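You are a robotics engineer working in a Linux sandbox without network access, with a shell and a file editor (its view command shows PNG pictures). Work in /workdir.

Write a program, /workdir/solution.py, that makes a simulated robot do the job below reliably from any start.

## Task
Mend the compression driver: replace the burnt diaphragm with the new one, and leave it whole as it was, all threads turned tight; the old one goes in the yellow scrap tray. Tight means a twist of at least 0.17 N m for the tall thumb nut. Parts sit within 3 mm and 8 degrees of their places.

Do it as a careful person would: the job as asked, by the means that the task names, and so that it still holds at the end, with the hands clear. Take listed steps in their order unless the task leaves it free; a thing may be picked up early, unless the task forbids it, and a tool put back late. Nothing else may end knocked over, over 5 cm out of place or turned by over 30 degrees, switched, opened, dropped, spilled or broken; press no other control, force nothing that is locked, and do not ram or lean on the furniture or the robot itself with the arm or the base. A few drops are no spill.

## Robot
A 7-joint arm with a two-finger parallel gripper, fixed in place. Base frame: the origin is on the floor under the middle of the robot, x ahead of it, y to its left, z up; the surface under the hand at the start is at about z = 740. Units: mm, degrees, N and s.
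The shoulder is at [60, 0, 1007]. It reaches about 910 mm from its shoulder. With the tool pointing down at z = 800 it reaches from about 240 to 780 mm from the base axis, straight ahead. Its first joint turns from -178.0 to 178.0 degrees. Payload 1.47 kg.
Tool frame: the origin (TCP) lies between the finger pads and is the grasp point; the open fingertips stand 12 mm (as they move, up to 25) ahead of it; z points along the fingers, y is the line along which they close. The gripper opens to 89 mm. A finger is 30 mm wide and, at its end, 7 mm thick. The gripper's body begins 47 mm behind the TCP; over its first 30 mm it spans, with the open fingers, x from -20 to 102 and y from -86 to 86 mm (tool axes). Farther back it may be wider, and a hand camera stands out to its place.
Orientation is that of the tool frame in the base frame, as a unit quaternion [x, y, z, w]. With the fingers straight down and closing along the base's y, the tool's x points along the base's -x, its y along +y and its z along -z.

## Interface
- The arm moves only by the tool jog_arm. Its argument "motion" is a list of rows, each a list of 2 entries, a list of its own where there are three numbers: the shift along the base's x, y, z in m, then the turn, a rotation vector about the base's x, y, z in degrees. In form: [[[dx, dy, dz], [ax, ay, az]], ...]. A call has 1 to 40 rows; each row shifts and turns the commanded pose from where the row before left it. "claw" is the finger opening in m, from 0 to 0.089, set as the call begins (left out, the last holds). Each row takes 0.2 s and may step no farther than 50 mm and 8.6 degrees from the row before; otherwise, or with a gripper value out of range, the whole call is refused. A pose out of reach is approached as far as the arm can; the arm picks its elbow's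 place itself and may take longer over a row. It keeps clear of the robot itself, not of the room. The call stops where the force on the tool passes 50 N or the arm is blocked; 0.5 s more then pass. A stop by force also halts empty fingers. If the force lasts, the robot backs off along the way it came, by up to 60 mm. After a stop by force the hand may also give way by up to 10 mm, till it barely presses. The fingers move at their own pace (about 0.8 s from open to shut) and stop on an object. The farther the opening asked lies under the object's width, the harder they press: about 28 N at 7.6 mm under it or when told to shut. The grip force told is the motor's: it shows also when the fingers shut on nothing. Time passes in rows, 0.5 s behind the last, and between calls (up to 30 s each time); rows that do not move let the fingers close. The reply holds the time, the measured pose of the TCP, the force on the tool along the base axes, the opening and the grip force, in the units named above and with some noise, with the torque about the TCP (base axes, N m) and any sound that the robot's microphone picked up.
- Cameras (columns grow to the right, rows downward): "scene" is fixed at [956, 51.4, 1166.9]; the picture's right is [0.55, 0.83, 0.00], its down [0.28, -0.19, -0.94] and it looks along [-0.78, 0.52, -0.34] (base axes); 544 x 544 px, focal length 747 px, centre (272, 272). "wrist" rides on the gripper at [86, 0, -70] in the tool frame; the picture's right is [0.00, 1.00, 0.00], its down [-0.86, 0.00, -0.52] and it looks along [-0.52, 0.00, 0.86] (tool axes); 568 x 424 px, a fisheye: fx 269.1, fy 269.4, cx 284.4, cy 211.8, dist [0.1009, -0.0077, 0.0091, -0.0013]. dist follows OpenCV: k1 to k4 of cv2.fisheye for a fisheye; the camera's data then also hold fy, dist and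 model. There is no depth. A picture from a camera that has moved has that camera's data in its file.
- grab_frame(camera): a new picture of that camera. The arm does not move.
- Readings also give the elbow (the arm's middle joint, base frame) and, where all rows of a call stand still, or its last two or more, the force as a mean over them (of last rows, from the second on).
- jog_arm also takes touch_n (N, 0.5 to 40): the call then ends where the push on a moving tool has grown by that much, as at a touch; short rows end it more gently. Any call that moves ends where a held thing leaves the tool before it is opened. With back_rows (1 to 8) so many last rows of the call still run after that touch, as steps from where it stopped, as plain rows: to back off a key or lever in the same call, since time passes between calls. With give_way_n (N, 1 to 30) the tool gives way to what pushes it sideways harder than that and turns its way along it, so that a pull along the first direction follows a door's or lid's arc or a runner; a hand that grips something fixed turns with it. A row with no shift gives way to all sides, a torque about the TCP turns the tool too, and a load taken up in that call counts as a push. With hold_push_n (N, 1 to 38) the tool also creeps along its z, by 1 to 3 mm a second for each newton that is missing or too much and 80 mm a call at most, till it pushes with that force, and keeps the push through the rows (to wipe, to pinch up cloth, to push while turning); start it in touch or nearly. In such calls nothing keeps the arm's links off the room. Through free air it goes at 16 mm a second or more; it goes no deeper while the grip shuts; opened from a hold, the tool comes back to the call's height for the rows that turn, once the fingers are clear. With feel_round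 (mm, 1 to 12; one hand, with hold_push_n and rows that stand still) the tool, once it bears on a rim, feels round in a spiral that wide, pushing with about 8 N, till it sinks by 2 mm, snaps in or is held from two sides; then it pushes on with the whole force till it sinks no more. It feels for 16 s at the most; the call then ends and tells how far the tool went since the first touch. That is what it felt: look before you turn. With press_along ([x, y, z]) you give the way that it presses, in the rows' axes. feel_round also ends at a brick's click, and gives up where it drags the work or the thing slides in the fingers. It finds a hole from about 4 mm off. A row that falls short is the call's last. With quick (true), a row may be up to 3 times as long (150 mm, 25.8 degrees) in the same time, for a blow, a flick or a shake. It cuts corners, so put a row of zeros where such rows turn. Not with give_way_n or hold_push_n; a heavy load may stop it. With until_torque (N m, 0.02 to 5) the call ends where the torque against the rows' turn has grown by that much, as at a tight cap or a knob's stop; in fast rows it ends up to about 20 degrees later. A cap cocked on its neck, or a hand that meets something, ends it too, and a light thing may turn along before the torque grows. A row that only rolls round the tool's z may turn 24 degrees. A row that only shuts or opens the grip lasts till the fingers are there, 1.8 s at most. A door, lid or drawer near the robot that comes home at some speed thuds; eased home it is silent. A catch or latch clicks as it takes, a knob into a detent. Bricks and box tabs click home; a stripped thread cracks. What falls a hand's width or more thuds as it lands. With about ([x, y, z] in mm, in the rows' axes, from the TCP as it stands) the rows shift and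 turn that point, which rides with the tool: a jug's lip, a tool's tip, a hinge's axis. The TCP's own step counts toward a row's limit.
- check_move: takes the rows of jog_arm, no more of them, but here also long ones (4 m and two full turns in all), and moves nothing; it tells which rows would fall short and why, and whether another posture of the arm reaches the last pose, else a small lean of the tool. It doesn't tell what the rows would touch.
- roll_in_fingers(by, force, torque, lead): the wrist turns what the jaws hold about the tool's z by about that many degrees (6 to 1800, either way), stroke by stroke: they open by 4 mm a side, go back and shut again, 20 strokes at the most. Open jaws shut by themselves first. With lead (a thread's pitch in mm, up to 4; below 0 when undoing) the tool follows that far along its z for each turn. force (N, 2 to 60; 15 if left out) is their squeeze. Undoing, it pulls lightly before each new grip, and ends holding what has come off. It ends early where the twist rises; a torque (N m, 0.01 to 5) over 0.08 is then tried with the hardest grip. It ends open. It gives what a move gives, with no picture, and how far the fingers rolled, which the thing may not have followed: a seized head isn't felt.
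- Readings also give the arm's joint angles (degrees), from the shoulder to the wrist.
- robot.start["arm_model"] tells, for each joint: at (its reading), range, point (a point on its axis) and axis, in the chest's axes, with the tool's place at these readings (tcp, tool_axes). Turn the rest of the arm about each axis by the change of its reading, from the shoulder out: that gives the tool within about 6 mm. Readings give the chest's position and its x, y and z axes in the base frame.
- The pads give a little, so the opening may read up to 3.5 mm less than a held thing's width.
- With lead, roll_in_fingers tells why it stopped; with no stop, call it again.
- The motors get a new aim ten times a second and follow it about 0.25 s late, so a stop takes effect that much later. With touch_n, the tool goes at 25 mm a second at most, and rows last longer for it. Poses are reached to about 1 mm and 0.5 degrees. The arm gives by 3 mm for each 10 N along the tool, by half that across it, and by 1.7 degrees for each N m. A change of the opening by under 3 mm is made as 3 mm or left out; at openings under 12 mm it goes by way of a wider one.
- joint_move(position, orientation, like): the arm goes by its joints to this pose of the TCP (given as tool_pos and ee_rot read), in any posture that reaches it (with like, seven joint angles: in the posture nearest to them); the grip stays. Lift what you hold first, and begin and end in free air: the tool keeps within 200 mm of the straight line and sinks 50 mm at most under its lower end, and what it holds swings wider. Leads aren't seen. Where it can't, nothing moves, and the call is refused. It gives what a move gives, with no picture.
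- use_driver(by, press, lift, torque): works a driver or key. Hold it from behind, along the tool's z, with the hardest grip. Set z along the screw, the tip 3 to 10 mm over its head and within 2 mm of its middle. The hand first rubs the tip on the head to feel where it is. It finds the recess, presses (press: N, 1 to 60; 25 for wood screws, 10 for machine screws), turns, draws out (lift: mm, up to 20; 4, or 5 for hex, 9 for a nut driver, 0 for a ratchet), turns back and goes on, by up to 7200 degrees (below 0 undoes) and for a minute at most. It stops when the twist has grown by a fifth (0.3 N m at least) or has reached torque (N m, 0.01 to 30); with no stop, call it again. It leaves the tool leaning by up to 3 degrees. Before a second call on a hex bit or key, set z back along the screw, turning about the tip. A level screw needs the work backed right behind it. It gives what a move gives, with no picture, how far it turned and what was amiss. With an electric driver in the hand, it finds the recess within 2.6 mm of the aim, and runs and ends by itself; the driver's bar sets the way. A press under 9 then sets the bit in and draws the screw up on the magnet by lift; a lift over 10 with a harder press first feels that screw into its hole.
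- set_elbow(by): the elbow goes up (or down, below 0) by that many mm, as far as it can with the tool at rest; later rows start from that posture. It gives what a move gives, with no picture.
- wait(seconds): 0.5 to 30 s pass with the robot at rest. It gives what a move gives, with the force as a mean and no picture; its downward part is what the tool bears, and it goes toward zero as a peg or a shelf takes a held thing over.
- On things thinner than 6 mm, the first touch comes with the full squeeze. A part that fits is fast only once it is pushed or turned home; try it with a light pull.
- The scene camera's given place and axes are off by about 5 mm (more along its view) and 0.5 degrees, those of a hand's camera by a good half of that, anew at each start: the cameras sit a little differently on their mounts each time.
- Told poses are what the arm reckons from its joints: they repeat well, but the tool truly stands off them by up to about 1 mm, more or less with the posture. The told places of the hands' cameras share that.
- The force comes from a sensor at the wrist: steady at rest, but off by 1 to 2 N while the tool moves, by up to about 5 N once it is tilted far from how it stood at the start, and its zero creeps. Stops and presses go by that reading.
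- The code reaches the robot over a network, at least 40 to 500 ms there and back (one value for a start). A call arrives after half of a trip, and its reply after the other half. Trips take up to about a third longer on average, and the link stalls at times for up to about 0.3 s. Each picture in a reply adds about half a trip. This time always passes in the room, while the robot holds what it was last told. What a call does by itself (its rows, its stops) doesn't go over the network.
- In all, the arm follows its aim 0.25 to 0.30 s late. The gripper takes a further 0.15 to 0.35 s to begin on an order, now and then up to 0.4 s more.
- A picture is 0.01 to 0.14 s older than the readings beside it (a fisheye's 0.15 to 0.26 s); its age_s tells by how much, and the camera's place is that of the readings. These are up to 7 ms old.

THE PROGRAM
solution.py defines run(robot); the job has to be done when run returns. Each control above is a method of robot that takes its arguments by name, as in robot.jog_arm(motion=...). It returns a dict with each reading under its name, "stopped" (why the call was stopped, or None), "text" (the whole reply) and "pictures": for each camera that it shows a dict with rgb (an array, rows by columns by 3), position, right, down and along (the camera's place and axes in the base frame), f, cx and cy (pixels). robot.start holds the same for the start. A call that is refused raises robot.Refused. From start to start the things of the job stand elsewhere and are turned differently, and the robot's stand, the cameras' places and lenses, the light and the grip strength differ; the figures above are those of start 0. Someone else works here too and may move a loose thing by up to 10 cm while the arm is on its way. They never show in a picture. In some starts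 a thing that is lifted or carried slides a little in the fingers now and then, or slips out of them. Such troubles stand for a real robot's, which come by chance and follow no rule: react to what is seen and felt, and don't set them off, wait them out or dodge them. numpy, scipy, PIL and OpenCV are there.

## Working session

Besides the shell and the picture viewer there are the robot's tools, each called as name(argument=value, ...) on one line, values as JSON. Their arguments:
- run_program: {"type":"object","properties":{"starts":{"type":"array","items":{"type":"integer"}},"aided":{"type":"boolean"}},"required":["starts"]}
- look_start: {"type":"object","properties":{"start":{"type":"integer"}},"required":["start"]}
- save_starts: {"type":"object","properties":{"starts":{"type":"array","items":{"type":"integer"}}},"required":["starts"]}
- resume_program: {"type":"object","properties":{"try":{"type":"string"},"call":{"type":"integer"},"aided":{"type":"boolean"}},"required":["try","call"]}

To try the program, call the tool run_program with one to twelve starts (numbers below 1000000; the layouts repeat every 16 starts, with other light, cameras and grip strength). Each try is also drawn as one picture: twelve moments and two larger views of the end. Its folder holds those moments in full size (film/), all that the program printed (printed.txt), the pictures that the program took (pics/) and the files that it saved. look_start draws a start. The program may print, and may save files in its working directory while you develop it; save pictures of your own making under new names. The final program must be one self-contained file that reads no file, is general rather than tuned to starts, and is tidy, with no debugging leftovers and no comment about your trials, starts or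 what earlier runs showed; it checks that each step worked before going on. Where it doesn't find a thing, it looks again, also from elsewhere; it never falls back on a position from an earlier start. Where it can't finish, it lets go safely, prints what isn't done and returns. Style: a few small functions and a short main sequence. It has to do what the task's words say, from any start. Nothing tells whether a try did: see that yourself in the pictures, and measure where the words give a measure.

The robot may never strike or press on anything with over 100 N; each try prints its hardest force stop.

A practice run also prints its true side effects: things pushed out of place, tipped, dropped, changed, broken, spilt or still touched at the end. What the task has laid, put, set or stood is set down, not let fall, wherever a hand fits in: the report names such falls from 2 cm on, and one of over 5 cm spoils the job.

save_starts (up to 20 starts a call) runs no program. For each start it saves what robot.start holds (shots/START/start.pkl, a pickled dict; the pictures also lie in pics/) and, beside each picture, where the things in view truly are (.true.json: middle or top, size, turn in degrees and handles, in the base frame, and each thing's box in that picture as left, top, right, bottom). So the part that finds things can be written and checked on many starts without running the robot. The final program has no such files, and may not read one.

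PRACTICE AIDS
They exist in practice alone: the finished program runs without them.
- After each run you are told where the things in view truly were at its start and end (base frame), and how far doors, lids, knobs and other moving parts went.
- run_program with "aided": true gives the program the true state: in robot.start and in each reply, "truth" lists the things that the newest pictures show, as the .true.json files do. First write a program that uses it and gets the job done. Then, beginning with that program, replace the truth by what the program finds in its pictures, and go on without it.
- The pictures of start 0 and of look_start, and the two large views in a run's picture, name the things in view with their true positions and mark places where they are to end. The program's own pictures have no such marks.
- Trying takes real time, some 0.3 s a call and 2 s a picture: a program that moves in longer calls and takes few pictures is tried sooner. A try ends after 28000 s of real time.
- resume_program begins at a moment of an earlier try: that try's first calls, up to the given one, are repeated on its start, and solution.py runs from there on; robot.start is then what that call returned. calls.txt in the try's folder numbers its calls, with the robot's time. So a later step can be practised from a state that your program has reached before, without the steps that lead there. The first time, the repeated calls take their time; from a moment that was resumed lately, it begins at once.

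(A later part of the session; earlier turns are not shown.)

```bash
cd /workdir && cat src/3_arm.py src/4_room.py
```

```text
# ---------------------------------------------------------------- the arm

SQUEEZE = 12.0                    # the opening asked lies this far under a held thing's width
SHORT = "out of reach"


def rows(poses):
    """The shifts and turns that lead from each pose to the next."""
    return [[((b - a)[:3] / 1000).tolist(), Rotation.from_matrix(frame(b) @ frame(a).T).as_rotvec(degrees=True).round(5).tolist()]
            for a, b in zip(poses, poses[1:])]


class Arm:
    """Moves the tool between poses; keeps the pose it was last told and the width of what it holds."""

    def __init__(self, robot):
        self.robot, self.aim, self.width, self.tare = robot, np.zeros(6), None, np.zeros(3)
        self.note(robot.start)
        self.aim[5] = bearing(self.pos) - self.joints[6]
        self.aim = self.pose()

    def note(self, reply):
        self.reply, self.joints = reply, reply["joint angles"]
        self.stopped = reply["stopped"] or (SHORT if SHORT in reply["text"] else None)
        if "near the robot's body" in reply["text"]:
            self.stopped = SHORT
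        self.pos, self.gap = np.array(reply["tool_pos"], float), reply["finger_gap"]
        self.axes = Rotation.from_quat(reply["ee_rot"]).as_matrix()
        self.force = np.array(reply.get("mean force", reply["ft_force"]), float) - self.tare
        self.twist = reply["moment"][2]

    def pose(self):
        return pose_of(self.pos, self.axes * [1, -1, -1], self.aim[5])

    def steps(self, stations, step=35.0):
        """Poses from the aim through the stations, each within a row of the one before."""
        poses = [self.aim]
        for station in stations:
            change = station - poses[-1]
            swing = np.linalg.norm(change[3:]) / (7.2 if change[:5].any() else 24)
            poses += list(np.linspace(poses[-1], station, 1 + math.ceil(max(np.linalg.norm(change[:3]) / step, swing)))[1:])
        return poses

    def reaches(self, stations):
        poses = self.steps(stations)
        return "fall short" not in self.robot.check_move(motion=rows(poses[::math.ceil(len(poses) / 39)] + poses[-1:]))["text"]

    def go(self, *stations, step=35.0, grip=None, rest=0, **options):
        """Moves through the stations, after setting the grip; tells whether it got to the end."""
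        poses = self.steps(stations, step)
        if grip is not None:
            poses, options["claw"] = poses[:1] * 3 + poses, min(grip, 89) / 1000
        poses += poses[-1:] * max(rest, 2 - len(poses))
        for first in range(0, len(poses) - 1, 40):
            part = poses[first:first + 41]
            self.note(self.robot.jog_arm(motion=rows(part), **options))
            self.aim = part[-1].copy()
            if self.stopped:
                self.resume(part)
            if self.width and (self.gap < self.width - 4 or "left the tool" in (self.stopped or "")):
                self.width = None
                raise Slipped
            if self.stopped:
                return False
        return True

    def resume(self, poses):
        """Takes up the aim where a call was stopped on its way through the poses."""
        row = re.search(r"row (\d+)", self.reply["text"])
        self.aim = poses[min(int(row[1]), len(poses) - 1) if row else -1].copy()
        moved = (np.ptp(poses, axis=0) > 1e-6) | ("on the row's line" not in self.stopped)
        self.aim[moved] = self.pose()[moved]

    def shift(self, by, **options):
        return self.go(self.aim + np.r_[by, np.zeros(6 - len(by))], **options)

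    def straighten(self):
        """Brings the elbow back up into the arm's plane, from which moves and turns let it wander."""
        if abs(self.joints[2]) > 30:
            self.note(self.robot.set_elbow(by=300))
        if abs(self.joints[2]) > 30:
            here, way = self.aim, bearing(self.aim)
            self.shift((20 if abs(self.joints[2]) < 80 else 150) * UP)
            like = [way, 0, 0, self.joints[3], 0, self.joints[5], way - here[5]]
            quaternion = Rotation.from_matrix(frame(here) * [1, -1, -1]).as_quat()
            with suppress(self.robot.Refused):
                self.note(self.robot.joint_move(position=self.aim[:3].tolist(), orientation=quaternion.tolist(), like=like))
            self.go(here)

    def grasp(self, width):
        """Shuts the fingers on a thing of this width; tells whether it is between them."""
        self.go(grip=width - SQUEEZE, rest=2)
        self.width = self.gap if abs(self.gap - width) < 3.5 else None
        return self.width is not None

    def release(self, gap):
        self.width = None
        self.stand(grip=gap)

    def stand(self, grip=None):
        """Comes to rest in free air, where the force is nought and the aim agrees with the measured position."""
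        self.go(grip=grip, rest=2)
        self.tare = self.tare + self.force
        if np.linalg.norm(self.aim[:3] - self.pos) > 1.5:
            self.aim[:3] = self.pos

    def rest(self):
        """Stands still for a moment; tells the twist on the tool."""
        self.go()
        return self.twist

    def settle(self, target):
        """Brings the measured position close to the target's, in free air."""
        self.go(target, rest=2)
        for _ in range(2):
            if apart(target, self.pos) > 0.6:
                self.shift(0.7 * at(target[:3] - self.pos, 0), rest=2)

    def touch_down(self, lowest, push=3.0):
        """Goes down slowly until the tool bears on something; tells whether it does."""
        return not self.shift((lowest - self.aim[2]) * UP, step=2.0, touch_n=push)

    def feel_round(self):
        self.go(rest=4, hold_push_n=6, feel_round=4, press_along=[0, 0, -1])
        self.aim = self.pose()

    def photograph(self, mount):
        self.stand()
        picture = self.robot.grab_frame(camera="wrist")["pictures"]["wrist"]
        return View(picture, self.pos, self.axes, self.gap, mount)


# ---------------------------------------------------------------- the things

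STUDS = polar(46.65, [45, 135, 225, 315])         # in the driver's frame
PINS = polar(38.9, [45, 135, 225, 315])           # in the parking plate's frame
PLATE_TOP, TRAY_FLOOR, DRIVER_TOP, FLANGE_TOP, KNOB_TOP, NUT_TOP = 8.2, 4.0, 50.0, 58.0, 87.4, 100.0
NUTS = ["nut 1", "nut 2", "nut 3", "nut 4"]

NUT_HEAD = np.vstack([rim(41.9 * UP, 12.5, FAR), rim(29.6 * UP, 12.5, NEAR), rim(41.8 * UP, 2.6)])
CLOSED_DRIVER = np.vstack([NUT_HEAD + np.r_[stud + FLANGE_TOP * UP, 0, 0, 0, 0] for stud in STUDS]
                          + [rim(57.6 * UP, 57.2, FAR), rim(73.1 * UP, 33)])
PLATE = np.vstack([square(PLATE_TOP * UP, 100, FAR), square(0 * UP, 100, NEAR)]
                  + [rim(screw, 3.7) for screw in lattice([-43, 43], [-43, 43], [PLATE_TOP])]
                  + [rim(pin + 20.2 * UP, 1.15, FAR) for pin in PINS])
LOCATING_PINS = np.vstack([rim(polar(22.6, angle, 56), 1.3) for angle in (90, 270)])

# Edges that show at any turn, edges that tell the turn, the turn after which it looks the same;
# the least tilt that pictures can tell; its radius and height; the TCP's height and the opening when it is held.
Part = namedtuple("Part", "outline marks period wobble radius top grip width")
DIAPHRAGM = Part(np.vstack([rim(8.9 * UP, 27.85, FAR), rim(9.3 * UP, 27.5, NEAR), rim(0.7 * UP, 27.7, NEAR), rim(9.9 * UP, 18, NEAR)]),
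                 np.vstack([rim(polar(22.87, angle, 8.9), 2.1) for angle in (90, 270)]
                           + [square(polar(22.8, angle, 10), 6.2) for angle in (0, 180)]), 180, 2.5, 28, 10, 24.2, 55.3)
PARTS = {
    "new diaphragm": DIAPHRAGM,
    "burnt diaphragm": DIAPHRAGM,
    "cover": Part(np.vstack([rim(8.3 * UP, 56.8, FAR), rim(0 * UP, 56.8, NEAR), rim(22.9 * UP, 32.9), rim(36.3 * UP, 17.85)]),
                  np.vstack([rim(stud + 8.3 * UP, 3.8) for stud in STUDS]), 90, 1.5, 57, 23, 48.6, 36.0),
    "nut": Part(np.vstack([NUT_HEAD, rim(41.2 * UP, 11.8, NEAR), rim(0 * UP, 5.8, NEAR)]), None, None, 5, 12.5, 42, 55.0, 24.8),
    "driver": Part(rim(DRIVER_TOP * UP, 58.4), np.vstack([rim(stud + 66.9 * UP, 1.5, FAR) for stud in STUDS]), 90, 9, 60, 50, None, None),
}


def edges(part):
    return part.outline if part.marks is None else np.vstack([part.outline, part.marks])


def posts_at(points, radius, top):
    return [[p[0], p[1], top, radius] for p in points]


# each thing as upright cylinders: x, y, top, radius
POSTS = {
    "driver": [[0, 0, DRIVER_TOP, 60]] + posts_at(STUDS, 2.5, 67),
    "cover": [[0, 0, 8.3, 57], [0, 0, 23, 33], [0, 0, 37.4, 18]],
    "new diaphragm": [[0, 0, 10, 28], [0, 0, 16, 14]],
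    "burnt diaphragm": [[0, 0, 10, 28], [0, 0, 16, 14]],
    "nut": [[0, 0, 42, 12.5]],
    "stand": [[0, 0, 11, 22]],
    "plate": posts_at(lattice(*[np.linspace(-42, 42, 8)] * 2), 9, PLATE_TOP) + posts_at(PINS, 2, 20.2),
    "tray": posts_at(np.vstack([lattice([-63, 63], np.linspace(-53, 53, 16)), lattice(np.linspace(-63, 63, 18), [-53, 53])]), 4, 29),
}


def hand_points(gap):
    """Points on the outside of the hand, with z up from the TCP."""
    inner = gap / 2
    boxes = [([-15, 15], [inner, inner + 7], [-fingertip(gap)]), ([-17, 17], [inner, inner + 14], [13 - fingertip(gap), 15]),
             ([-12, 12], [inner, inner + 22], [20]), ([-10, 10], [inner, 53 + 0.4 * gap], [45, 65]), ([-28, 28], [0, 52], [47]),
             ([-38, 38], [0, 54], [110, 170]), ([-58, -40], [0, 16], [82, 127]), ([75, 108], [0, 16], [66, 100]), ([-45, 45], [0, 45], [230, 290])]
    half = np.vstack([lattice(np.linspace(*x, 5), np.linspace(*y, 3), z) for x, y, z in boxes])
    return np.vstack([half, half * [1, -1, 1]])


# ---------------------------------------------------------------- the room

MARGIN = 10.0                                     # kept between the hand and the leaflet or wall
BERTH, LOW_BERTH = 22.0, 12.0                     # kept from all things on the way, with an empty hand and with a load


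class Room:
    """What is known of the bench, and moves that keep clear of all that stands on it."""

    def __init__(self, arm):
        self.arm, self.mount, self.level = arm, np.zeros(6), BENCH
        self.wood, self.leaflet, self.overview = None, None, []
        self.inward, self.depth = None, None      # the way across the bench, and its front edge and the wall along that way
        self.places = {}                          # the pose of each thing that is not in the hand
        self.held, self.hold = None, None         # the part in the hand, and its pose there

    def load(self):
        return PARTS[kind(self.held)] if self.arm.width else None

    def look(self):
        view = self.arm.photograph(self.mount)
        if self.wood is not None:
            self.prepare(view)
        return view

    def prepare(self, view):
        view.paint(self.wood)
        if self.leaflet is not None:
            across = np.linspace(-214, 214, 9)
            view.hide(placed(self.leaflet, np.vstack([sheet(*lattice(across, np.linspace(0, 310, 7)).T), lattice(across, [190], [0])])))

    def floor(self, p, but=None):
        """The height of what a part would stand on at a point."""
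        posts = self.posts(but)
        return posts[(apart(posts, p) < posts[:, 3]) & (posts[:, 3] > 5), 2].max()

    def posts(self, but=None):
        """The bench and the things on it as rows of x, y, top and radius."""
        shapes = [(pose, np.array(POSTS[kind(name)], float)) for name, pose in self.places.items() if name != but]
        return np.vstack([[0, 0, self.level, 2000]] + [np.c_[placed(pose, shape[:, :3]), shape[:, 3]] for pose, shape in shapes])

    def body(self, gap):
        """Points on the hand at this opening, and on the part that it holds."""
        load = [placed(self.hold, self.load().outline[::3, :3])] if self.load() else []
        return np.vstack([hand_points(gap)] + load)

    def clearance(self, poses, points):
        """How far these points of the hand stay from the leaflet and the wall at each pose."""
        points = np.array([placed(pose, points) for pose in poses])
        least = np.full(len(poses), 500.0)
        if self.leaflet is not None:
            x, y, z = np.moveaxis((points - self.leaflet[:3]) @ frame(self.leaflet), 2, 0)
            outside = np.stack([abs(x) - 210, np.max([0.5 * z - 0.866 * y, z - 265, y - 193], 0)])
            least = (np.linalg.norm(np.maximum(outside, 0), axis=0) + np.minimum(outside.max(0), 0)).min(1)
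        if self.depth is not None:
            least = np.minimum(least, (self.depth[1] - points @ self.inward).min(1))
        return least

    def space(self, poses, points, above, but=None):
        """How far, sideways, these points of the hand stay from all that reaches up to them."""
        posts, least = self.posts(but), []
        for pose in poses:
            spots = placed(pose, points)
            spots = spots[spots[:, 2] < posts[:, 2].max() + above, None]
            least.append(np.where(spots[..., 2] < posts[:, 2] + above, apart(spots, posts) - posts[:, 3], 99).min(initial=99))
        return np.array(least)

    def path(self, route, points):
        """Poses in short steps along a route, each high enough for these points to pass over all that is near.

        A load goes slowly and no higher than it must, so that it would not fall far.
        """
        step, berth = (14, LOW_BERTH) if self.load() else (25, BERTH)
        legs = [np.linspace(a, b, 1 + math.ceil(max(apart(a, b) / step, np.linalg.norm((b - a)[3:]) / 7, 1))) for a, b in zip(route, route[1:])]
        poses, posts = np.vstack([route[:1]] + [leg[1:] for leg in legs]), self.posts()
        posts[0, 2] += 6
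        lacks = [np.where(apart(spots, posts) < posts[:, 3] + berth, posts[:, 2] + berth - spots[..., 2], -999).max()
                 for spots in (placed(pose, points[points[:, 2] < 130])[:, None] for pose in poses)]
        steps = abs(np.arange(len(poses)) - np.arange(len(poses))[:, None])
        lowest = (poses[:, 2] + lacks - 20 * np.maximum(steps - 1, 0)).max(1)
        poses[:, 2] = lowest if self.load() else np.maximum(lowest, poses[:, 2])
        return poses

    def routes(self, start, goal, points):
        """Paths clear of the leaflet and the wall, with any load over the bench: the lowest and straightest first."""
        routes = [[start, goal], [start, np.r_[start[:3], goal[3:]], goal], [start, np.r_[goal[:3], start[3:]], goal]]
        depths, inward = np.array([start[:3], goal[:3]]) @ self.inward, np.r_[self.inward, 0, 0, 0]
        for away in (20, 50, 90, 140):
            corners = np.array([start, goal]) - np.outer(depths - depths.min() + away - 15, inward)
            routes += [[start, (start + goal) / 2 - 1.5 * away * inward, goal], [start, *corners, goal]]
        paths = cache(lambda k: self.path(routes[k], points))
        for floor, k in product((0, 120, 170, 240), range(len(routes))):
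            poses = np.maximum(paths(k), np.r_[-np.inf, -np.inf, self.level + floor, [-np.inf] * 3])
            wrist = 175 - abs(poses[:, 5] - [bearing(pose) for pose in poses])
            inside = poses[:, :3] @ self.inward - self.depth[0] if self.load() else np.full(len(poses), 99)
            needs = ((self.clearance(poses, points), 25), (apart(poses, SHOULDER), 240), (wrist, 15), (inside, 70))
            if all(has.min() >= min(need, has[0] - 3, has[-1] - 3) for has, need in needs):
                yield [*poses, goal]
        yield [np.r_[pose[:2], self.level + 360, pose[3:]] for pose in (start, goal)] + [goal]

    def travel(self, goal, grip=None):
        """Goes over and round all that is in the way to the goal; tells whether the arm reaches it."""
        arm = self.arm
        for attempt in range(2):
            if attempt or not self.load():
                arm.straighten()
            route = next(filter(arm.reaches, self.routes(arm.aim, goal, self.body(max(arm.gap, grip or 0)))), None)
            if route and arm.go(*route, grip=grip):
                if not self.load():
                    arm.straighten()
                return True
            if route and arm.stopped != SHORT:
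                raise Trouble("the hand met something on its way")
        return False

    def lookouts(self, p, rise, ahead, points):
        """The poses, by heading, from which the camera can look at a point; higher and farther out where room is short."""
        for extra in (0, 25, 50, 100, 200):
            over = p + rise * UP + extra * (UP - self.inward / 2)
            poses = np.array([upright(over - polar(ahead, yaw), over[2], yaw) for yaw in bearing(p) + np.arange(-150, 151, 10.0)])
            radius = apart(poses, SHOULDER)
            free = (self.clearance(poses, points) > 1.5 * MARGIN) & (self.space(poses, points, 12) > 12)
            free &= (radius > 210) & (radius < 705 - (over[2] - BENCH - 120) / 3)
            if free.sum() >= 6:
                return poses[free]
        raise Trouble("the hand has no room to look")

    def look_round(self, p, *plan):
        """Pictures of a point, each from a height and a distance, at headings spread as widely as there is room."""
        arm, part, views = self.arm, self.load(), []
        gap = 70 if part is None else arm.gap
        for k, (rise, ahead) in enumerate(plan):
            poses = self.lookouts(p, rise, ahead, self.body(gap))
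            if not views:
                flip = abs(poses[0, 5] - arm.aim[5]) > abs(poses[-1, 5] - arm.aim[5])
            share = np.linspace(0.15, 0.85, len(plan))[::-1 if flip else 1][k]
            yaw = poses[round(share * (len(poses) - 1)), 5] if len(plan) > 1 else arm.aim[5]
            for pose in poses[np.argsort(abs(poses[:, 5] - yaw))[:16:5]]:
                if self.travel(pose, grip=gap if abs(arm.gap - gap) > 3 else None):
                    break
            views.append(self.look())
            if part is not None:
                views[-1].hide(placed(carried(self.hold, ORIGIN, arm.pose()), part.outline[:, :3] * [1.1, 1.1, 1]))
        return views

    def assemble(self, driver):
        """Notes where the parts of the closed driver are."""
        self.places.update({"driver": driver, "burnt diaphragm": raised(driver, DRIVER_TOP), "cover": raised(driver, DRIVER_TOP)})
        self.places.update({nut: upright(stud, driver[2] + FLANGE_TOP, 0) for nut, stud in zip(NUTS, placed(driver, STUDS))})


def overlook(room, direction):
    """Pictures from high up, all round a place near enough to the robot to be clear of any wall."""
    arm, height, radius = room.arm, BENCH + 330, 390
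    side = math.copysign(1, arm.aim[5] - bearing(arm.aim))
    arc = np.linspace([np.linalg.norm(arm.aim[:2] - SHOULDER), bearing(arm.aim), arm.aim[5]], [radius, direction, direction + 135 * side], 5)
    arc[1:, 0] = np.minimum(arc[1:, 0], max(arc[0, 0] - 60, radius))
    if not arm.go(*[upright(SHOULDER + polar(r, a)[:2], height, yaw) for r, a, yaw in arc], step=45):
        raise Trouble("the hand met something on its way")
    views = []
    for yaw in (135, 60, -60, -135):
        arm.go(upright(arm.aim, height, direction + side * yaw))
        views.append(room.look())
    return views


def survey(room):
    """Looks over the bench from above until the driver, plate, diaphragm and tray are all seen."""
    scene, views, found = room.arm.robot.start["pictures"]["scene"], [], {}
    wanted = {"cover": BENCH + DRIVER_TOP, "plate": BENCH, "new diaphragm": BENCH, "tray": BENCH}
    middle = scene["position"] + scene["along"] * (BENCH + 50 - scene["position"][2]) / scene["along"][2]
    room.arm.go(upright(room.arm.aim, BENCH + 330, room.arm.aim[5]), grip=89)
    for direction in bearing(middle) + np.array([0, 30, -30, 65, -65]):
        views += overlook(room, direction)
        near = at(SHOULDER + polar(500, direction)[:2], BENCH)
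        if room.wood is None:
            room.wood = np.median(np.vstack([view.warm_pixels() for view in views]), 0)
        for view in views:
            view.paint(room.wood)
        room.leaflet = find_leaflet(views[-4:], near) if room.leaflet is None else room.leaflet
        for view in views:
            room.prepare(view)
        for name, level in wanted.items():
            if found.get(name) is None:
                found[name] = spot(name, views, near, level, 650)
        missing = [name for name in wanted if found[name] is None]
        if room.leaflet is not None and not missing:
            break
    if missing:
        raise Trouble("did not find the " + " or the ".join(missing))
    room.places, room.overview = found, views
    room.assemble(upright(found["cover"], BENCH, 0))
    stand = spot("stand", views, found["plate"], BENCH, 300)
    if stand is not None:
        room.places["stand"] = stand
    room.places["plate"], _ = fit_part(views, PLATE, found["plate"], [10, 10, 0.01, 0.01, 0.01, 8])
    find_edges(room)


def find_edges(room):
    """Finds the bench's front edge and its back edge, behind which the wall stands."""
    middle = np.mean([pose[:3] for pose in room.places.values()], 0)
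    ground, wood, _ = mosaic(room.overview, "wood", middle, BENCH, 450, 5)
    bench = ground[cv2.erode((wood > 0.5).astype(np.uint8), np.ones((3, 3))) > 0]
    back = room.leaflet[5] + 90 if room.leaflet is not None else bearing(middle)
    room.inward = polar(1, back + wrap(room.places["plate"][5] - back, 90))
    behind_things = max(pose[:3] @ room.inward for pose in room.places.values()) + 60
    front, rear = np.percentile(bench @ room.inward, [1, 99.5])
    room.depth = front, max(rear + 10, behind_things)
    LOG("edges", room.inward, front, rear)


def calibrate(room):
    """Finds the closed driver exactly, and with it how the camera really sits on the hand."""
    arm, driver = room.arm, room.places["driver"]
    views = room.look_round(driver[:3] + NUT_TOP * UP, (45, 20), (55, 80), (100, 5), (45, 20))
    driver = spot("cover", views, driver, room.level + DRIVER_TOP, 150)
    if driver is None:
        raise Trouble("lost sight of the driver")
    tops = [placed(upright(driver, room.level + NUT_TOP, yaw), STUDS[:, None] + polar(8, np.arange(0, 360, 45))) for yaw in range(0, 90, 3)]
    yaw = 3 * np.argmax([sum(view.read(view.maps["black"], top).sum() for view in views) for top in tops])
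    fit, share = fit_part(views, CLOSED_DRIVER, upright(driver, room.level, yaw), [10, 10, 10, 0.01, 0.01, 5], room.mount, (12, 8, 5, 3, 2))
    LOG("calib", driver, fit, share)
    if share < 0.45:
        raise Trouble("could not make out the driver's nuts")
    driver, room.mount = fit[:6], fit[6:]
    poses = np.array([upright(driver, driver[2] + KNOB_TOP + 25, yaw) for yaw in driver[5] + np.arange(-360, 361, 90) if abs(yaw - bearing(driver)) < 150])
    knob = poses[np.argmax(np.minimum(room.clearance(poses, hand_points(0)), 30) - abs(poses[:, 5] - arm.aim[5]) / 50)]
    if not (room.travel(raised(knob, 10), grip=0) and arm.touch_down(knob[2] - 13)):
        raise Trouble("did not feel the driver where it was seen")
    room.level = arm.pos[2] - fingertip(0) - KNOB_TOP
    room.mount[2] += driver[2] - room.level
    room.assemble(upright(driver, room.level, driver[5]))
    LOG("level", room.level, room.mount)
    arm.shift(35 * UP)


def find_plate(room):
    """Finds the plate with the pins on which the nuts wait; the first stud is the nearest to it and the first pin the farthest off."""
    for rise in (60, 90, 50):
        plate = room.places["plate"]
        views = room.look_round(plate[:3] + PLATE_TOP * UP, (rise, 30), (rise + 10, 50), (rise, 30))
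        rough = spot("plate", views, plate, room.level, 40)
        plate, share = fit_part(views, PLATE, plate if rough is None else rough, [5, 5, 0.3, 0.01, 0.01, 5])
        LOG("plate", plate, share)
        if share > 0.4:
            driver = room.places["driver"]
            way = heading(plate - driver) - heading(STUDS[0])
            room.places["plate"] = upright(plate, plate[2], way + wrap(plate[5] - way, 90))
            room.assemble(upright(driver, driver[2], way + wrap(driver[5] - way, 90)))
            find_edges(room)
            return
    raise Trouble("could not make out the plate for the nuts")
```

```bash
cd /workdir && cat src/5_parts.py src/6_nuts.py
```

```text
# ---------------------------------------------------------------- finding loose parts

HEAD = 35.8 * UP                  # the middle of a nut's head
FALLEN_NUT = np.vstack([rim(41.9 * UP, 12.3, FAR), rim(41.6 * UP, 12.3, NEAR), rim(29.8 * UP, 12.3, NEAR), rim(29.6 * UP, 12.3, BENEATH),
                        rim(0 * UP, 6.3, NEAR), rim(0 * UP, 6.3, BENEATH), flanks(31, 41, 12.3), flanks(2, 20, 6.3)])


def recognise(views, part, guess):
    """A part's exact pose from a close guess, and the share of its edges that fit."""
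    pose, share = fit_part(views, part.outline, guess, [4, 4, 3, 6, 6, 0.01], reaches=(12, 8, 5, 3, 2))
    if part.marks is not None:
        pose = best_turn(views, part.marks, pose, np.arange(-part.period / 2, part.period / 2, 2))
        pose, share = fit_part(views, edges(part), pose, [4, 4, 3, 6, 6, 3], reaches=(3, 2, 2))
    if tilt(pose) < part.wobble:
        pose, share = fit_part(views, edges(part), upright(pose, pose[2], pose[5]), [2, 2, 2, 0.01, 0.01, 2], reaches=(3, 2))
    return pose, share


def lying(middle, way, lean=78, offset=HEAD):
    """The pose of a fallen part, leaning a given way, with a point of its axis at the middle."""
    pose = leaning(ORIGIN, lean, way, 0)
    return np.r_[middle - placed(pose, offset), pose[3:]]


def recognise_fallen(views, p):
    """The pose of a nut that lies on its side or stands on its head at a point, and the share of its edges that fit."""
    views, reaches = [view.matte() for view in views], (12, 8, 5, 3, 2)
    fits = [fit_part(views, FALLEN_NUT, lying(p[:3] + 12 * UP, way), [5, 5, 5, 12, 12, 0.01], reaches=reaches) for way in range(0, 360, 24)]
    fits.append(fit_part(views, FALLEN_NUT, lying(p[:3] + 6 * UP, 0, 179), [5, 5, 3, 0.01, 0.01, 0.01], reaches=reaches))
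    return max(fits, key=lambda fit: fit[1])


def recognise_leaning(views, name, p):
    """The same for a diaphragm or the cover that leans on something, which its colour shows roughly first."""
    part, colour = PARTS[kind(name)], LOOKS[kind(name)][0]
    circles = polar(part.radius + np.array([[-7], [-3], [4], [9]]), np.arange(0, 360, 12), 8.5)

    def mismatch(x):
        return sum(view.read(view.maps[colour] * view.free, placed(np.r_[x, 0], circles)).mean(1) for view in views) @ [-1, -1, 1, 1]

    guesses = [leaning(p + part.radius * math.sin(math.radians(lean)) * UP, lean, way, 0)[:5] for lean in (20, 55) for way in range(0, 360, 60)]
    fits = [minimize(mismatch, x, method="Nelder-Mead", options={"initial_simplex": x + 12 * np.eye(6, 5), "xatol": 0.5, "fatol": 0.01}) for x in guesses]
    return max((recognise(views, part, np.r_[fit.x, 0]) for fit in sorted(fits, key=lambda fit: fit.fun)[:3]), key=lambda fit: fit[1])


def centre(name, pose):
    return placed(pose, HEAD if kind(name) == "nut" else PARTS[kind(name)].top * UP)


def cylinder(pose, radius, height):
    return placed(pose, polar(radius, np.arange(0, 360, 15), [[0], [height]]).reshape(-1, 3))


def sightings(room, name, views, near):
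    """Rough poses of a part on the bench near a point or on the driver, the likeliest first."""
    driver, lifts = room.places["driver"], np.array([-26, -14, 4] if kind(name) == "nut" else [0])
    nuts = [cylinder(room.places[nut], 14, 44) for nut in NUTS if nut != name and nut in room.places]
    body = [cylinder(driver, 63, DRIVER_TOP)] * (name != "driver")
    found = spots(name, [view.without(nuts + body) for view in views], near, room.level + lifts, 200)
    if body and apart(driver, near) < 150:
        found += spots(name, [view.without(nuts) for view in views], driver, room.level + DRIVER_TOP + lifts + 8 * (len(lifts) > 1), 52)
    return [pose for _, pose in sorted(found, key=lambda sighting: -sighting[0]) if room.depth[0] < pose[:3] @ room.inward < room.depth[1] - 15]


def examine(room, name, views, rough, yaw):
    """The best fit of a part at a rough pose, however it lies, and the share of its edges that fit."""
    p = at(rough, room.floor(rough, but=name))
    fit = recognise(views, PARTS[kind(name)], upright(p, p[2], yaw))
    if fit[1] < 0.65 and name != "driver":
        fit = max(fit, recognise_fallen(views, p) if name in NUTS else recognise_leaning(views, name, p), key=lambda fit: fit[1])
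    face = placed(fit[0], polar(8, np.arange(0, 360, 45), 9))
    if name == "new diaphragm" and np.mean([view.read(view.maps["red"], face) for view in views]) > 0.6:
        return lying(face.mean(0), heading(frame(fit[0])[:, 2]) + 180, min(180 - tilt(fit[0]), 179), 0 * UP), fit[1]
    return fit


def locate(room, name):
    """Finds a part exactly: where it was last known, else at each likely spot round about, also seen from high up."""
    part, last = PARTS[kind(name)], room.places[name]
    views = room.look_round(centre(name, last), *[(45, 25), (55, 45)] if kind(name) == "nut" else [(50, 30), (60, 55), (50, 30)])
    pose, share = recognise(views, part, last) if tilt(last) < 45 else (last, 0)
    seen, here, tried = list(views), centre(name, last), []
    for attempt in range(12):
        LOG("locate", name, "last", last[:3], "fit", pose, share)
        if share > (0.62 if attempt == 0 else 0.45 if tilt(pose) < 45 else 0.4):
            room.places[name] = pose
            return pose
        if attempt % 4 == 2:
            seen += room.look_round(here if attempt > 2 else centre(name, last), (190, 60), (190, 60), (190, 60))
        rough = next((pose for pose in sightings(room, name, seen, last) if sum(apart(pose, old) < 20 for old in tried) < 1 + attempt // 6), None)
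        if rough is None:
            continue
        if attempt or apart(rough, here) > 30:
            here = at(rough, room.floor(rough, but=name) + max(part.top, 1.4 * part.radius))
            views = room.look_round(here, (45, 30), (55, 55), (45, 30))
            seen += views
            rough = next((pose for pose in sightings(room, name, views, here) if apart(pose, here) < 25), rough)
        tried.append(rough)
        pose, share = examine(room, name, views, rough, last[5])
    raise Trouble("did not find the " + kind(name))


# ---------------------------------------------------------------- moving loose parts

SLACK = 11.0                      # how much wider than a part the fingers open

# A place for a part: the turn after which it fits again, the height of the pins it goes over, and how near is near enough.
Goal = namedtuple("Goal", "pose period pins within")


def roominess(room, name, tools):
    """How much room, up to 1, the hand has at each of these poses round a part; easy headings count a little more."""
    width = PARTS[kind(name)].width
    points = np.vstack([hand_points(width), hand_points(width + SLACK)])
    wrist = apart(np.array([placed(tool, 250 * UP) for tool in tools]), SHOULDER)
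    twist = abs(tools[:, 5] - bearing(tools[0]))
    limits = [room.clearance(tools, points) / (2.5 * MARGIN), room.space(tools, points, 0.3, but=name) / 8,
              (wrist - 170) / 40, (740 - wrist) / 30, (165 - twist - tilt(tools[0]) / 2) / 15]
    return np.minimum(np.min(limits, 0), 1) - (twist + abs(tools[:, 5] - room.arm.aim[5])) / 3000


def grips(name, pose):
    """The tool poses that hold a part from above."""
    return np.array([np.r_[placed(pose, PARTS[kind(name)].grip * UP), pose[3:5], yaw] for yaw in bearing(pose) + np.arange(-150, 151, 5.0)])


def placings(hold, goal):
    """The tool poses that put a part, held so, at its goal."""
    tools = np.array([carried(ORIGIN, hold, goal.pose + [0, 0, 0, 0, 0, angle]) for angle in range(0, 360, goal.period)])
    tools[:, 5] = bearing(goal.pose) + wrap(tools[:, 5] - bearing(goal.pose))
    return tools


def grab(room, name, tools, score):
    """Grips a part from the best tool pose that the hand gets to, and lifts it; tells whether it is held."""
    arm, part = room.arm, PARTS[kind(name)]
    for _ in range(3):
        tool = tools[score.argmax()]
        LOG("grab", name, tool, score.max())
        above = np.r_[placed(tool, 24 * UP), tool[3:]]
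        if room.travel(above, grip=part.width + SLACK):
            arm.settle(above)
            if arm.go(tool + arm.aim - above, step=3, touch_n=4):
                break
            arm.go(above)
        score = score - (abs(wrap(tools[:, 5] - tool[5], 180)) < 25) - (score == score.max())
    else:
        return False
    if not arm.grasp(part.width):
        arm.release(part.width + SLACK)
        arm.go(above)
        return False
    room.held, room.hold = name, carried(room.places.pop(name), arm.pose(), ORIGIN)
    arm.shift(20 * UP, step=3)
    return True


def take(room, name, goal):
    """Picks up a part so that the hand has room both here and at the goal; tells whether it is held."""
    pose = room.places[name]
    tools, later = grips(name, pose), grips(name, goal.pose)
    fits = abs(wrap(pose[5] + later[:, 5] - tools[:, 5, None] - goal.pose[5], goal.period)) < 2.6
    free, free_later = roominess(room, name, tools), np.where(fits, roominess(room, name, later), -9).max(1)
    return grab(room, name, tools, np.minimum(free, free_later) + 0.2 * (free + free_later))


def check_hold(room):
    """Sees how the held part lies in the fingers, where it may have slid."""
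    part, view, tool = room.load(), room.look(), room.arm.pose()
    view, model = (view.matte(), FALLEN_NUT) if tilt(room.hold) > 20 and room.held in NUTS else (view, edges(part))
    pose, share = fit_part([view], model, carried(room.hold, ORIGIN, tool), [3, 0.5, 3, 1, 5, 3], facing=tool[5])
    LOG("hold", room.held, room.hold, "->", carried(pose, tool, ORIGIN), share)
    if tilt(carried(pose, tool, ORIGIN)) < part.wobble:
        pose, share = fit_part([view], model, np.r_[pose[:3], tool[3:5], pose[5]], [2, 0.5, 2, 0.01, 0.01, 2], reaches=(3, 2), facing=tool[5])
        LOG("    square", carried(pose, tool, ORIGIN), share)
    if share > 0.4:
        room.hold = carried(pose, tool, ORIGIN)


def approach(room, pose, pins, doubt=2.7):
    """Brings the held part down at a pose until it bears; tells how far over that pose it stopped."""
    arm = room.arm
    if not room.travel(raised(carried(ORIGIN, room.hold, pose), pins + 14)):
        return math.inf
    check_hold(room)
    tool = carried(ORIGIN, room.hold, pose)
    if arm.go(raised(tool, pins + 4), step=4, touch_n=3):
        arm.settle(raised(tool, pins + 4))
        arm.touch_down(tool[2] - 6)
    if pins and arm.pos[2] > tool[2] + doubt:
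        arm.feel_round()
    LOG("approach", room.held, arm.pos - tool[:3])
    return arm.pos[2] - tool[2]


def let_go(room):
    """Opens the fingers and lifts them clear of the part."""
    arm, part = room.arm, room.load()
    room.places[room.held] = carried(room.hold, ORIGIN, arm.pose())
    arm.release(part.width + SLACK)
    arm.go(np.r_[placed(arm.aim, 26 * UP), arm.aim[3:]], step=10)


def set_down(room, goal):
    """Sets the held part down at its goal, turned so that the hand has most room; tells whether it got there."""
    tools = placings(room.hold, goal)
    pose = carried(room.hold, ORIGIN, tools[roominess(room, room.held, tools).argmax()])
    for _ in range(2):
        if approach(room, pose, goal.pins) < max(3.5, goal.within / 2):
            let_go(room)
            return True
        room.arm.shift((goal.pins + 5) * UP, step=3)
    return False


def has_arrived(pose, goal):
    return (apart(pose, goal.pose) < goal.within and abs(pose[2] - goal.pose[2]) < max(2.5, goal.within / 2) and tilt(pose) < max(4, goal.within)
            and abs(wrap(pose[5] - goal.pose[5], goal.period)) < 5)


def move(room, name, find_goal, lift=take, put=set_down):
    """Brings a part to its goal and sees that it is there; picks it up again if it slips or sits badly."""
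    goal = find_goal(room, name)
    for attempt in range(12):
        pose = locate(room, name)
        if has_arrived(pose, goal):
            return
        try:
            if tilt(pose) > 30 and name != "cover":
                stand_up(room, name)
            elif lift(room, name, goal):
                for _ in range(3):
                    if put(room, goal):
                        break
                    goal = find_goal(room, name)
            if room.load() and not set_down(room, free_place(room, name)):
                break
        except Slipped:
            print("the", kind(name), "slipped from the fingers")
            fallen = carried(room.hold, ORIGIN, room.arm.pose())
            room.places[name] = upright(fallen, room.floor(fallen) + PARTS[kind(name)].radius, fallen[5])
            room.arm.shift(40 * UP)
    raise Trouble("could not bring the " + kind(name) + " to its place")


# ---------------------------------------------------------------- where the parts go

def free_place(room, name, near=None):
    """A bare patch of the bench near a point, or else near the driver."""
    near, posts, radius = room.places["driver"] if near is None else near, room.posts(but=name)[1:], PARTS[kind(name)].radius
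    for attempt in range(5):
        ground, wood, _ = mosaic(room.overview, "wood", near, room.level, 420, 6)
        bare = 6 * cv2.distanceTransform(cv2.medianBlur((wood > 0.5).astype(np.uint8), 3), cv2.DIST_L2, 5).ravel()
        ground = ground.reshape(-1, 3)
        if attempt and bare[best] > radius + 5:
            return Goal(upright(ground[best], room.level, 0), 5, 0, 30)
        space = np.minimum(bare, (apart(ground[:, None], posts) - posts[:, 3]).min(1))
        score = np.minimum(space, radius + 50) - apart(ground, near) / 15 - np.maximum(abs(apart(ground, SHOULDER) - 470) - 150, 0)
        best = next(k for k in np.argsort(-score) if room.clearance([upright(ground[k], room.level + 45, bearing(ground[k]) + 90)], hand_points(60)) > 20)
        LOG("free", ground[best], space[best])
        room.overview += room.look_round(ground[best], (100, 60))
    raise Trouble("found no bare place on the bench")


def tray_floor(room, name):
    """The middle of the scrap tray, as it stands now."""
    for _ in range(4):
        tray = room.places["tray"]
        seen = spot("tray", room.look_round(tray[:3], (130, 70), (130, 70)), tray, room.level, 170)
        LOG("tray", seen)
        if seen is not None and apart(seen, tray) < 30:
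            room.places["tray"] = seen
            return Goal(upright(seen, room.level + TRAY_FLOOR, 0), 5, 0, 22)
        if seen is None:
            seen = spot("tray", overlook(room, bearing(tray)), tray, room.level, 250)
        room.places["tray"] = tray if seen is None else seen
    raise Trouble("did not find the scrap tray")


def diaphragm_seat(room, name):
    """The place between the two locating pins of the open driver."""
    driver = locate(room, "driver")
    room.places["driver"] = driver = upright(driver, room.level, driver[5])
    views = room.look_round(driver[:3] + DRIVER_TOP * UP, (50, 35), (50, 45))
    seat = raised(best_turn(views, LOCATING_PINS, driver, [0, 90]), DRIVER_TOP)
    LOG("seat", seat)
    return Goal(seat, 180, 6, 2.2)


def cover_seat(room, name):
    """The cover's place on the studs, turned as it was at first."""
    return Goal(raised(room.places["driver"], DRIVER_TOP), 360, 17, 2.5)


# ---------------------------------------------------------------- thumb nuts

NUT = PARTS["nut"]
PITCH, THREAD = 0.8, 5.0          # the thread's pitch and length
SNUG, TIGHT, ENOUGH = 0.12, 0.24, 0.2             # twists in N m: seated, aimed at, and still safely tight


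def sweep(room, nut):
    """The widest span of headings over which the hand can turn a nut."""
    yaws = bearing(nut) + np.arange(-144, 145, 4.0)
    clear = room.clearance([upright(nut, nut[2] + NUT.grip, yaw) for yaw in yaws], hand_points(NUT.width + SLACK))
    for margin, steps in ((2 * MARGIN, 40), (1.4 * MARGIN, 25), (MARGIN, 15), (MARGIN / 2, 10)):
        ends = np.flatnonzero(np.diff(np.r_[0, clear > margin, 0])).reshape(-1, 2)
        if len(ends) and np.ptp(ends, axis=1).max() > steps:
            first, last = ends[np.ptp(ends, axis=1).argmax()]
            return yaws[first], yaws[last - 1]
    raise Trouble("the hand has no room to turn a nut")


def straddle(room, axis, yaw):
    """Lowers the open fingers round the head of a nut on the driver; tells whether they got there."""
    tool = upright(axis, axis[2], yaw)
    if room.travel(raised(tool, 20), grip=NUT.width + SLACK) and room.arm.go(tool, step=4, touch_n=6):
        return True
    room.arm.go(raised(tool, 20))
    return False


def swing(arm, axis, yaw):
    """Opens the fingers and brings them round a nut's axis to a heading."""
    arm.width = None
    arm.go(upright(axis, axis[2], arm.aim[5]), upright(axis, axis[2], yaw), grip=NUT.width + SLACK - 2)


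def stroke(room, axis, start, end, **options):
    """Turns a nut from one heading to another; tells how far, and where its axis is felt to be."""
    arm, seated = room.arm, room.level + FLANGE_TOP + NUT.grip
    swing(arm, axis, start)
    arm.go(upright(axis, axis[2], end), grip=NUT.width - SQUEEZE, rest=2, **options)
    if arm.gap < NUT.width - 4:
        raise Trouble("the fingers missed a nut")
    turned = arm.aim[5] - start
    height = np.clip(axis[2] + PITCH * turned / 360, seated, seated + THREAD)
    return abs(turned), at(axis[:2] + np.clip(0.15 * arm.force[:2], -0.8, 0.8), height)


def is_on_thread(arm):
    """Pulls lightly at the held nut."""
    start = arm.pos[2]
    for _ in range(6):
        arm.shift(2.5 * UP, rest=2)
        if arm.pos[2] > start + 2 or arm.force[2] < -4:
            break
    return arm.pos[2] < start + 2


def unscrew(room, name, goal):
    """Takes a nut, turning it off its stud if it is on one; tells whether it is held."""
    arm, nut = room.arm, room.places[name]
    if apart(nut, placed(room.places["driver"], STUDS)).min() > 4:
        return take(room, name, goal)
    out = np.clip(nut[2] - room.level - FLANGE_TOP - 1, 0, THREAD)
    (low, high), axis, total = sweep(room, nut), at(nut, room.level + FLANGE_TOP + out + NUT.grip), 360 * out / PITCH
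    if not straddle(room, axis, (low + high) / 2):
        return False
    while total < 2 * 360 * THREAD / PITCH:
        turned, axis = stroke(room, axis, low, high)
        total += turned
        if total > 0.8 * 360 * THREAD / PITCH and not is_on_thread(arm):
            LOG("off", name, total, "axis", axis, "seen", nut, "stud", placed(room.places["driver"], STUDS)[NUTS.index(name)])
            arm.width, room.held, room.hold = arm.gap, name, np.r_[-NUT.grip * UP, 0, 0, 0]
            del room.places[name]
            arm.shift(14 * UP, step=3)
            return True
    raise Trouble("a nut did not come off")


def start_thread(room, stud, yaw):
    """Sets the held nut on a stud and turns it under a light push; tells whether the thread took."""
    arm = room.arm
    over = approach(room, upright(stud, stud[2] + THREAD, yaw + room.hold[5]), 4, doubt=2.0)
    if over == math.inf:
        return False
    nut = raised(carried(room.hold, ORIGIN, arm.aim), -3)
    arm.go(*[carried(ORIGIN, room.hold, nut - [0, 0, 0, 0, 0, angle]) for angle in (0, 30, 60)], rest=2)
    LOG("start", over, arm.pos, arm.force)
    if is_on_thread(arm):
        return True
    arm.shift(10 * UP, step=3)
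    return False


def screw_on(room, goal):
    """Starts the held nut on its stud and runs it down until it is snug; tells whether the thread took."""
    arm, (low, high) = room.arm, sweep(room, goal.pose)
    if not any(start_thread(room, goal.pose, high) for _ in range(2)):
        return False
    room.places[room.held], axis, total, stops = goal.pose, at(goal.pose, goal.pose[2] + THREAD + NUT.grip), 0, 0
    while total < 1.5 * 360 * THREAD / PITCH and stops < 3:
        turned, axis = stroke(room, axis, high, low, until_torque=SNUG)
        total, stops = total + turned, stops + 1 if arm.stopped else 0
        if stops and total > 0.85 * 360 * THREAD / PITCH:
            break
    LOG("on", room.held, total, stops, "axis", axis, "goal", goal.pose)
    arm.release(NUT.width + SLACK)
    arm.shift(26 * UP, step=10)
    return True


def tighten(room, name):
    """Turns a snug nut on in small steps until it takes the full twist."""
    arm, nut, twists = room.arm, room.places[name], []
    (low, high), axis = sweep(room, nut), at(nut, room.level + FLANGE_TOP + NUT.grip)
    if not straddle(room, axis, high):
        raise Trouble("the fingers did not get round a nut")
    for _ in range(8):
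        swing(arm, axis, high)
        zero = np.mean([arm.rest() for _ in range(3)])
        arm.go(grip=0, rest=2)
        for yaw in np.arange(high - 4, max(low, high - 110), -4.0):
            arm.go(upright(axis, axis[2], yaw))
            twists.append(arm.twist - zero)
            if sum(twist >= TIGHT for twist in twists) >= 2:
                break
        if sum(twist >= ENOUGH for twist in twists) >= 2:
            break
    LOG("tight", name, zero, np.array(twists))
    arm.release(NUT.width + SLACK)
    arm.shift(26 * UP, step=10)
    if sum(twist >= ENOUGH for twist in twists) < 2:
        raise Trouble("a nut did not get tight")


def parking_pin(room, name):
    """The pin of the plate on which a nut waits."""
    pin = placed(room.places["plate"], PINS[NUTS.index(name)])
    return Goal(upright(pin, room.level + PLATE_TOP, 0), 5, 12, 6)


def own_stud(room, name):
    """The place on the cover that a nut came from."""
    stud = placed(room.places["driver"], STUDS[NUTS.index(name)])
    return Goal(upright(stud, room.level + FLANGE_TOP, 0), 5, 4, 3)
```

```bash
cd /workdir && cat src/7_fallen.py src/9_main.py; cat dev/wrap.py; cat dev/e16.py
```

```text
# ---------------------------------------------------------------- a fallen nut or diaphragm

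MOST_LEAN = 52.0                  # how far the hand can lean either way just over the bench


def side_grips(room, name, pose, leans):
    """The tool poses that hold a fallen part across its round side, with the hand leaning the way that it does."""
    pivot, way = placed(pose, HEAD if name in NUTS else 4.5 * UP), heading(frame(pose)[:, 2])
    pivot[2] = max(pivot[2], room.floor(pivot, but=name) + 12)
    ways = range(0, 360, 30) if tilt(pose) > 160 else [way]
    tools = np.array([leaning(pivot, lean, way, bearing(pivot) + wrap(way + half - bearing(pivot))) for lean, way, half in product(leans, ways, (0, 180))])
    tools[:, :3] = [placed(leaning(pivot, lean, way, way), np.array([-6, 0, 20])) for lean, way, _ in product(leans, ways, (0, 180))]
    return tools


def resting_place(room, name, place):
    """The held part's pose at a place: upright if the hand can lean that far, else tipped so that it lies better than before."""
    slant, way = tilt(room.hold), heading(frame(room.hold)[:, 2])
    lean = slant if slant < MOST_LEAN else 0 if slant > 150 else np.clip(slant - 100 * (name in NUTS), 0, MOST_LEAN)
    goals = []
    for yaw in range(0, 360, 20):
        tool = leaning(ORIGIN, -lean, way + yaw, yaw)
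        tool[:3] = place[:3] - at(placed(tool, room.hold[:3]), placed(tool, room.body(room.arm.gap))[:, 2].min() - 2)
        goals.append(Goal(carried(room.hold, ORIGIN, tool), 360, 0, 30))

    def room_now_and_next(goal):
        regrips = side_grips(room, name, goal.pose, [40]) if lean < slant else grips(name, goal.pose)
        return min(roominess(room, name, placings(room.hold, goal)).max(), roominess(room, name, regrips).max())

    return max(goals, key=room_now_and_next)


def stand_up(room, name):
    """Turns a fallen part toward upright on a bare place: the hand leans one way to grip it and the other way to set it down."""
    pose = room.places[name]
    place, half = free_place(room, name, pose).pose, min(tilt(pose) / 2, 62 if name not in NUTS else MOST_LEAN)
    for leans in ([half, half - 8, min(half + 8, 62)], [0]):
        tools = side_grips(room, name, pose, leans)
        score = roominess(room, name, tools) - abs(np.hypot(tools[:, 3], tools[:, 4]) - leans[0]) / 100
        LOG("stand_up", pose, score.max())
        if (score.max() > 0.3 or leans == [0]) and grab(room, name, tools, score):
            set_down(room, resting_place(room, name, place))
            return


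# ---------------------------------------------------------------- the job

def withdraw(room):
    """Sets down whatever the hand still holds and lifts the hand clear."""
    arm = room.arm
    try:
        if arm.width:
            set_down(room, free_place(room, room.held))
    except (Trouble, Slipped):
        pass
    if arm.width:
        arm.width = None
        arm.touch_down(room.level + 15)
    arm.release(max(arm.gap + SLACK, 40))
    arm.go(upright(arm.aim, max(arm.aim[2], room.level + 220), arm.aim[5]), step=20)


def run(robot):
    room = Room(Arm(robot))
    near_first, crosswise = [NUTS[k] for k in (0, 1, 3, 2)], [NUTS[k] for k in (0, 2, 1, 3)]
    steps = [("find the things", survey), ("find the driver", calibrate), ("find the plate", find_plate),
             *[("take off " + nut, move, nut, parking_pin, unscrew) for nut in near_first],
             ("take off the cover", move, "cover", free_place),
             ("scrap the burnt diaphragm", move, "burnt diaphragm", tray_floor),
             ("put in the new diaphragm", move, "new diaphragm", diaphragm_seat),
             ("put the cover back", move, "cover", cover_seat),
             *[("screw on " + nut, move, nut, own_stud, unscrew, screw_on) for nut in near_first[::-1]],
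             *[("tighten " + nut, tighten, nut) for nut in crosswise]]
    for done, (_, step, *arguments) in enumerate(steps):
        try:
            LOG("=====", _, room.arm.reply["time_s"]); save(room, "room%02d.pkl" % done)
            step(room, *arguments)
        except (Trouble, robot.Refused) as trouble:
            print(f"stopped: {trouble}; not done:", ", ".join(step[0] for step in steps[done:]))
            break
    else:
        print("the driver is mended")
    withdraw(room)

# ---- development wrapper
import pickle, time, traceback
np.set_printoptions(precision=2, suppress=True, linewidth=220)
_log = open("log.txt", "w")
def LOG(*a):
    print("##", *[np.round(x, 2) if isinstance(x, (float, np.ndarray)) else x for x in a], file=_log, flush=True)
class Spy:
    def __init__(self, robot):
        self.robot, self.start, self.Refused, self.n, self.last = robot, robot.start, robot.Refused, 0, robot.start
    def __getattr__(self, name):
        def call(**kw):
            r = getattr(self.robot, name)(**kw); self.n += 1
            if name == "grab_frame":
                pickle.dump((r, {k: v for k, v in self.last.items() if k != "pictures"}), open("v%03d.pkl" % self.n, "wb"))
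                print(self.n, "picture", [(t["name"][:7], t["centre"], t.get("yaw"), t.get("tilt")) for t in r.get("truth", []) if "centre" in t and t["name"][:4] in ("comp","new ","driv","tall","burn")] or "", file=_log, flush=True)
            elif name == "check_move":
                if "fall short" in r["text"]: print(self.n, "check", len(kw["motion"]), r["text"][:200].replace("\n", " "), file=_log, flush=True)
            elif "tool_pos" in r:
                self.last = r
                R = Rotation.from_quat(r["ee_rot"]).as_matrix()
                m = np.array(kw["motion"]).sum(0) if "motion" in kw else np.zeros((2, 3))
                extra = [l for l in r["text"].split("\n") if l.split(":")[0] not in ("time_s","tool_pos","ee_rot","ft_force","mean force","moment","finger_gap","finger_force","joint angles","stops so far","elbow","chest position","chest axes") and not l.startswith(("joints allow","stopped"))]
                print(self.n, r["time_s"], name[:4], np.round(m[0]*1000,1).tolist(), round(m[1][2]), {k: v for k, v in kw.items() if k != "motion"} or "", "->", r["tool_pos"], "%.1f" % heading(R[:, 0]), "F", r.get("mean force", r["ft_force"]), "M", r["moment"], "g", r["finger_gap"], r["finger_force"], "j", r["joint angles"][2], r["joint angles"][6], (r["stopped"] or "")[:70], extra or "", file=_log, flush=True)
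            return r
        return call
_run = run
def run(robot):
    try:
        _run(Spy(robot))
    except Exception:
        traceback.print_exc(file=_log); _log.flush(); raise
def save(room, name="room.pkl"):
    pickle.dump({k: v for k, v in vars(room).items() if k not in ("arm",)} | {"overview": [(v.picture, v.tool_pos, v.tool_axes, 89) for v in room.overview] if name in ("room.pkl", "room03.pkl") else []}, open(name, "wb"))
def restore(robot, path):
    room = Room(Arm(robot)); d = pickle.load(open("/workdir/runs/" + path, "rb"))
    if isinstance(d, tuple): d = dict(zip(("mount", "level", "places", "leaflet", "wall", "wood"), d))
    if not d["overview"] and path[-10:-6] == "room": d["overview"] = pickle.load(open("/workdir/runs/" + path[:-6] + "03.pkl", "rb"))["overview"]
    vars(room).update(d); room.overview = [View(*a, room.mount) for a in room.overview]
    for v in room.overview: room.prepare(v)
    if room.depth is None: find_edges(room)
    if room.arm.reply["finger_force"] > 10 and room.arm.gap > 5: room.arm.width = room.arm.gap
    return room

def run(robot):
    room=Room(Arm(robot)); arm=room.arm
    survey(room); calibrate(room); find_plate(room); save(room,"room03.pkl")
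    rng=np.random.default_rng(int(abs(arm.pos[0]*100))); pending=[]; go=arm.go; count=[10]
    def dropping(*P,**kw):
        if not(pending and arm.width and len(P)>5): return go(*P,**kw)
        share=pending.pop(); k=min(int(share*len(P)),len(P)-1); P=list(P); w=arm.width
        go(*P[:k+1]); arm.width=None; LOG("DROP",room.held,share,arm.pos)
        Q=arm.steps(P[k:k+4])+[P[min(k+3,len(P)-1)]]
        arm.note(robot.jog_arm(motion=rows(Q),claw=(w+12)/1000)); arm.aim=Q[-1].copy()
        raise Slipped
    arm.go=dropping
    def step(name,goal,share=None,*a):
        LOG("===== step",count[0],name,goal.__name__,arm.reply["time_s"]); save(room,"room%02d.pkl"%count[0]); count[0]+=1
        if share is not None: pending.append(share)
        move(room,name,goal,*a); pending.clear()
    def upturn(name):
        locate(room,name); place=free_place(room,name); take(room,name,place)
        tool=placings(room.hold,place); tool=tool[roominess(room,name,tool).argmax()]; room.travel(tool+[0,0,2,0,0,0]); arm.touch_down(tool[2]-4)
        arm.go(leaning(arm.aim[:3]+polar(25,arm.aim[5]),30,arm.aim[5],arm.aim[5]),step=5); let_go(room); room.places[name]=upright(arm.aim,room.level,0)
        nut=locate(room,name); head,way=placed(nut,HEAD),heading(frame(nut)[:,2]); LOG("lying",nut)
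        tools=np.array([leaning(placed(leaning(head,-40,way,way),np.array([6,0,20])),-40,way,bearing(head)+wrap(y-bearing(head))) for y in (way,way+180)])
        if tilt(nut)>45 and grab(room,name,tools,roominess(room,name,tools)):
            h=heading(frame(room.hold)[:,2]); nuts=[carried(room.hold,ORIGIN,leaning(ORIGIN,48,h+y,y)) for y in range(0,360,20)]
            goals=[Goal(np.r_[place.pose[:3]+9*UP-frame(n)@HEAD,n[3:]],360,0,30) for n in nuts]
            set_down(room,max(goals,key=lambda g:roominess(room,name,placings(room.hold,g)).max()))
    try:
        for name in ("nut 1","nut 2","nut 4"): step(name,parking_pin,None,unscrew)
        step("nut 3",parking_pin,rng.uniform(0,.35),unscrew)
        step("cover",free_place,rng.uniform(0,.8))
        step("burnt diaphragm",tray_floor,rng.uniform(0.1,.9))
        step("new diaphragm",diaphragm_seat,rng.uniform(.5,1))
        step("new diaphragm",free_place,rng.uniform(0,.8))
        step("new diaphragm",diaphragm_seat,rng.uniform(.3,1))
        step("cover",cover_seat,rng.uniform(.3,1))
        step("cover",free_place,rng.uniform(0,.8))
        step("cover",cover_seat,rng.uniform(.3,1))
        LOG("===== upturn"); upturn("nut 3"); step("nut 3",parking_pin,None,unscrew); print("all ok")
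    except Trouble as t: print(count[0]-1,t)
```

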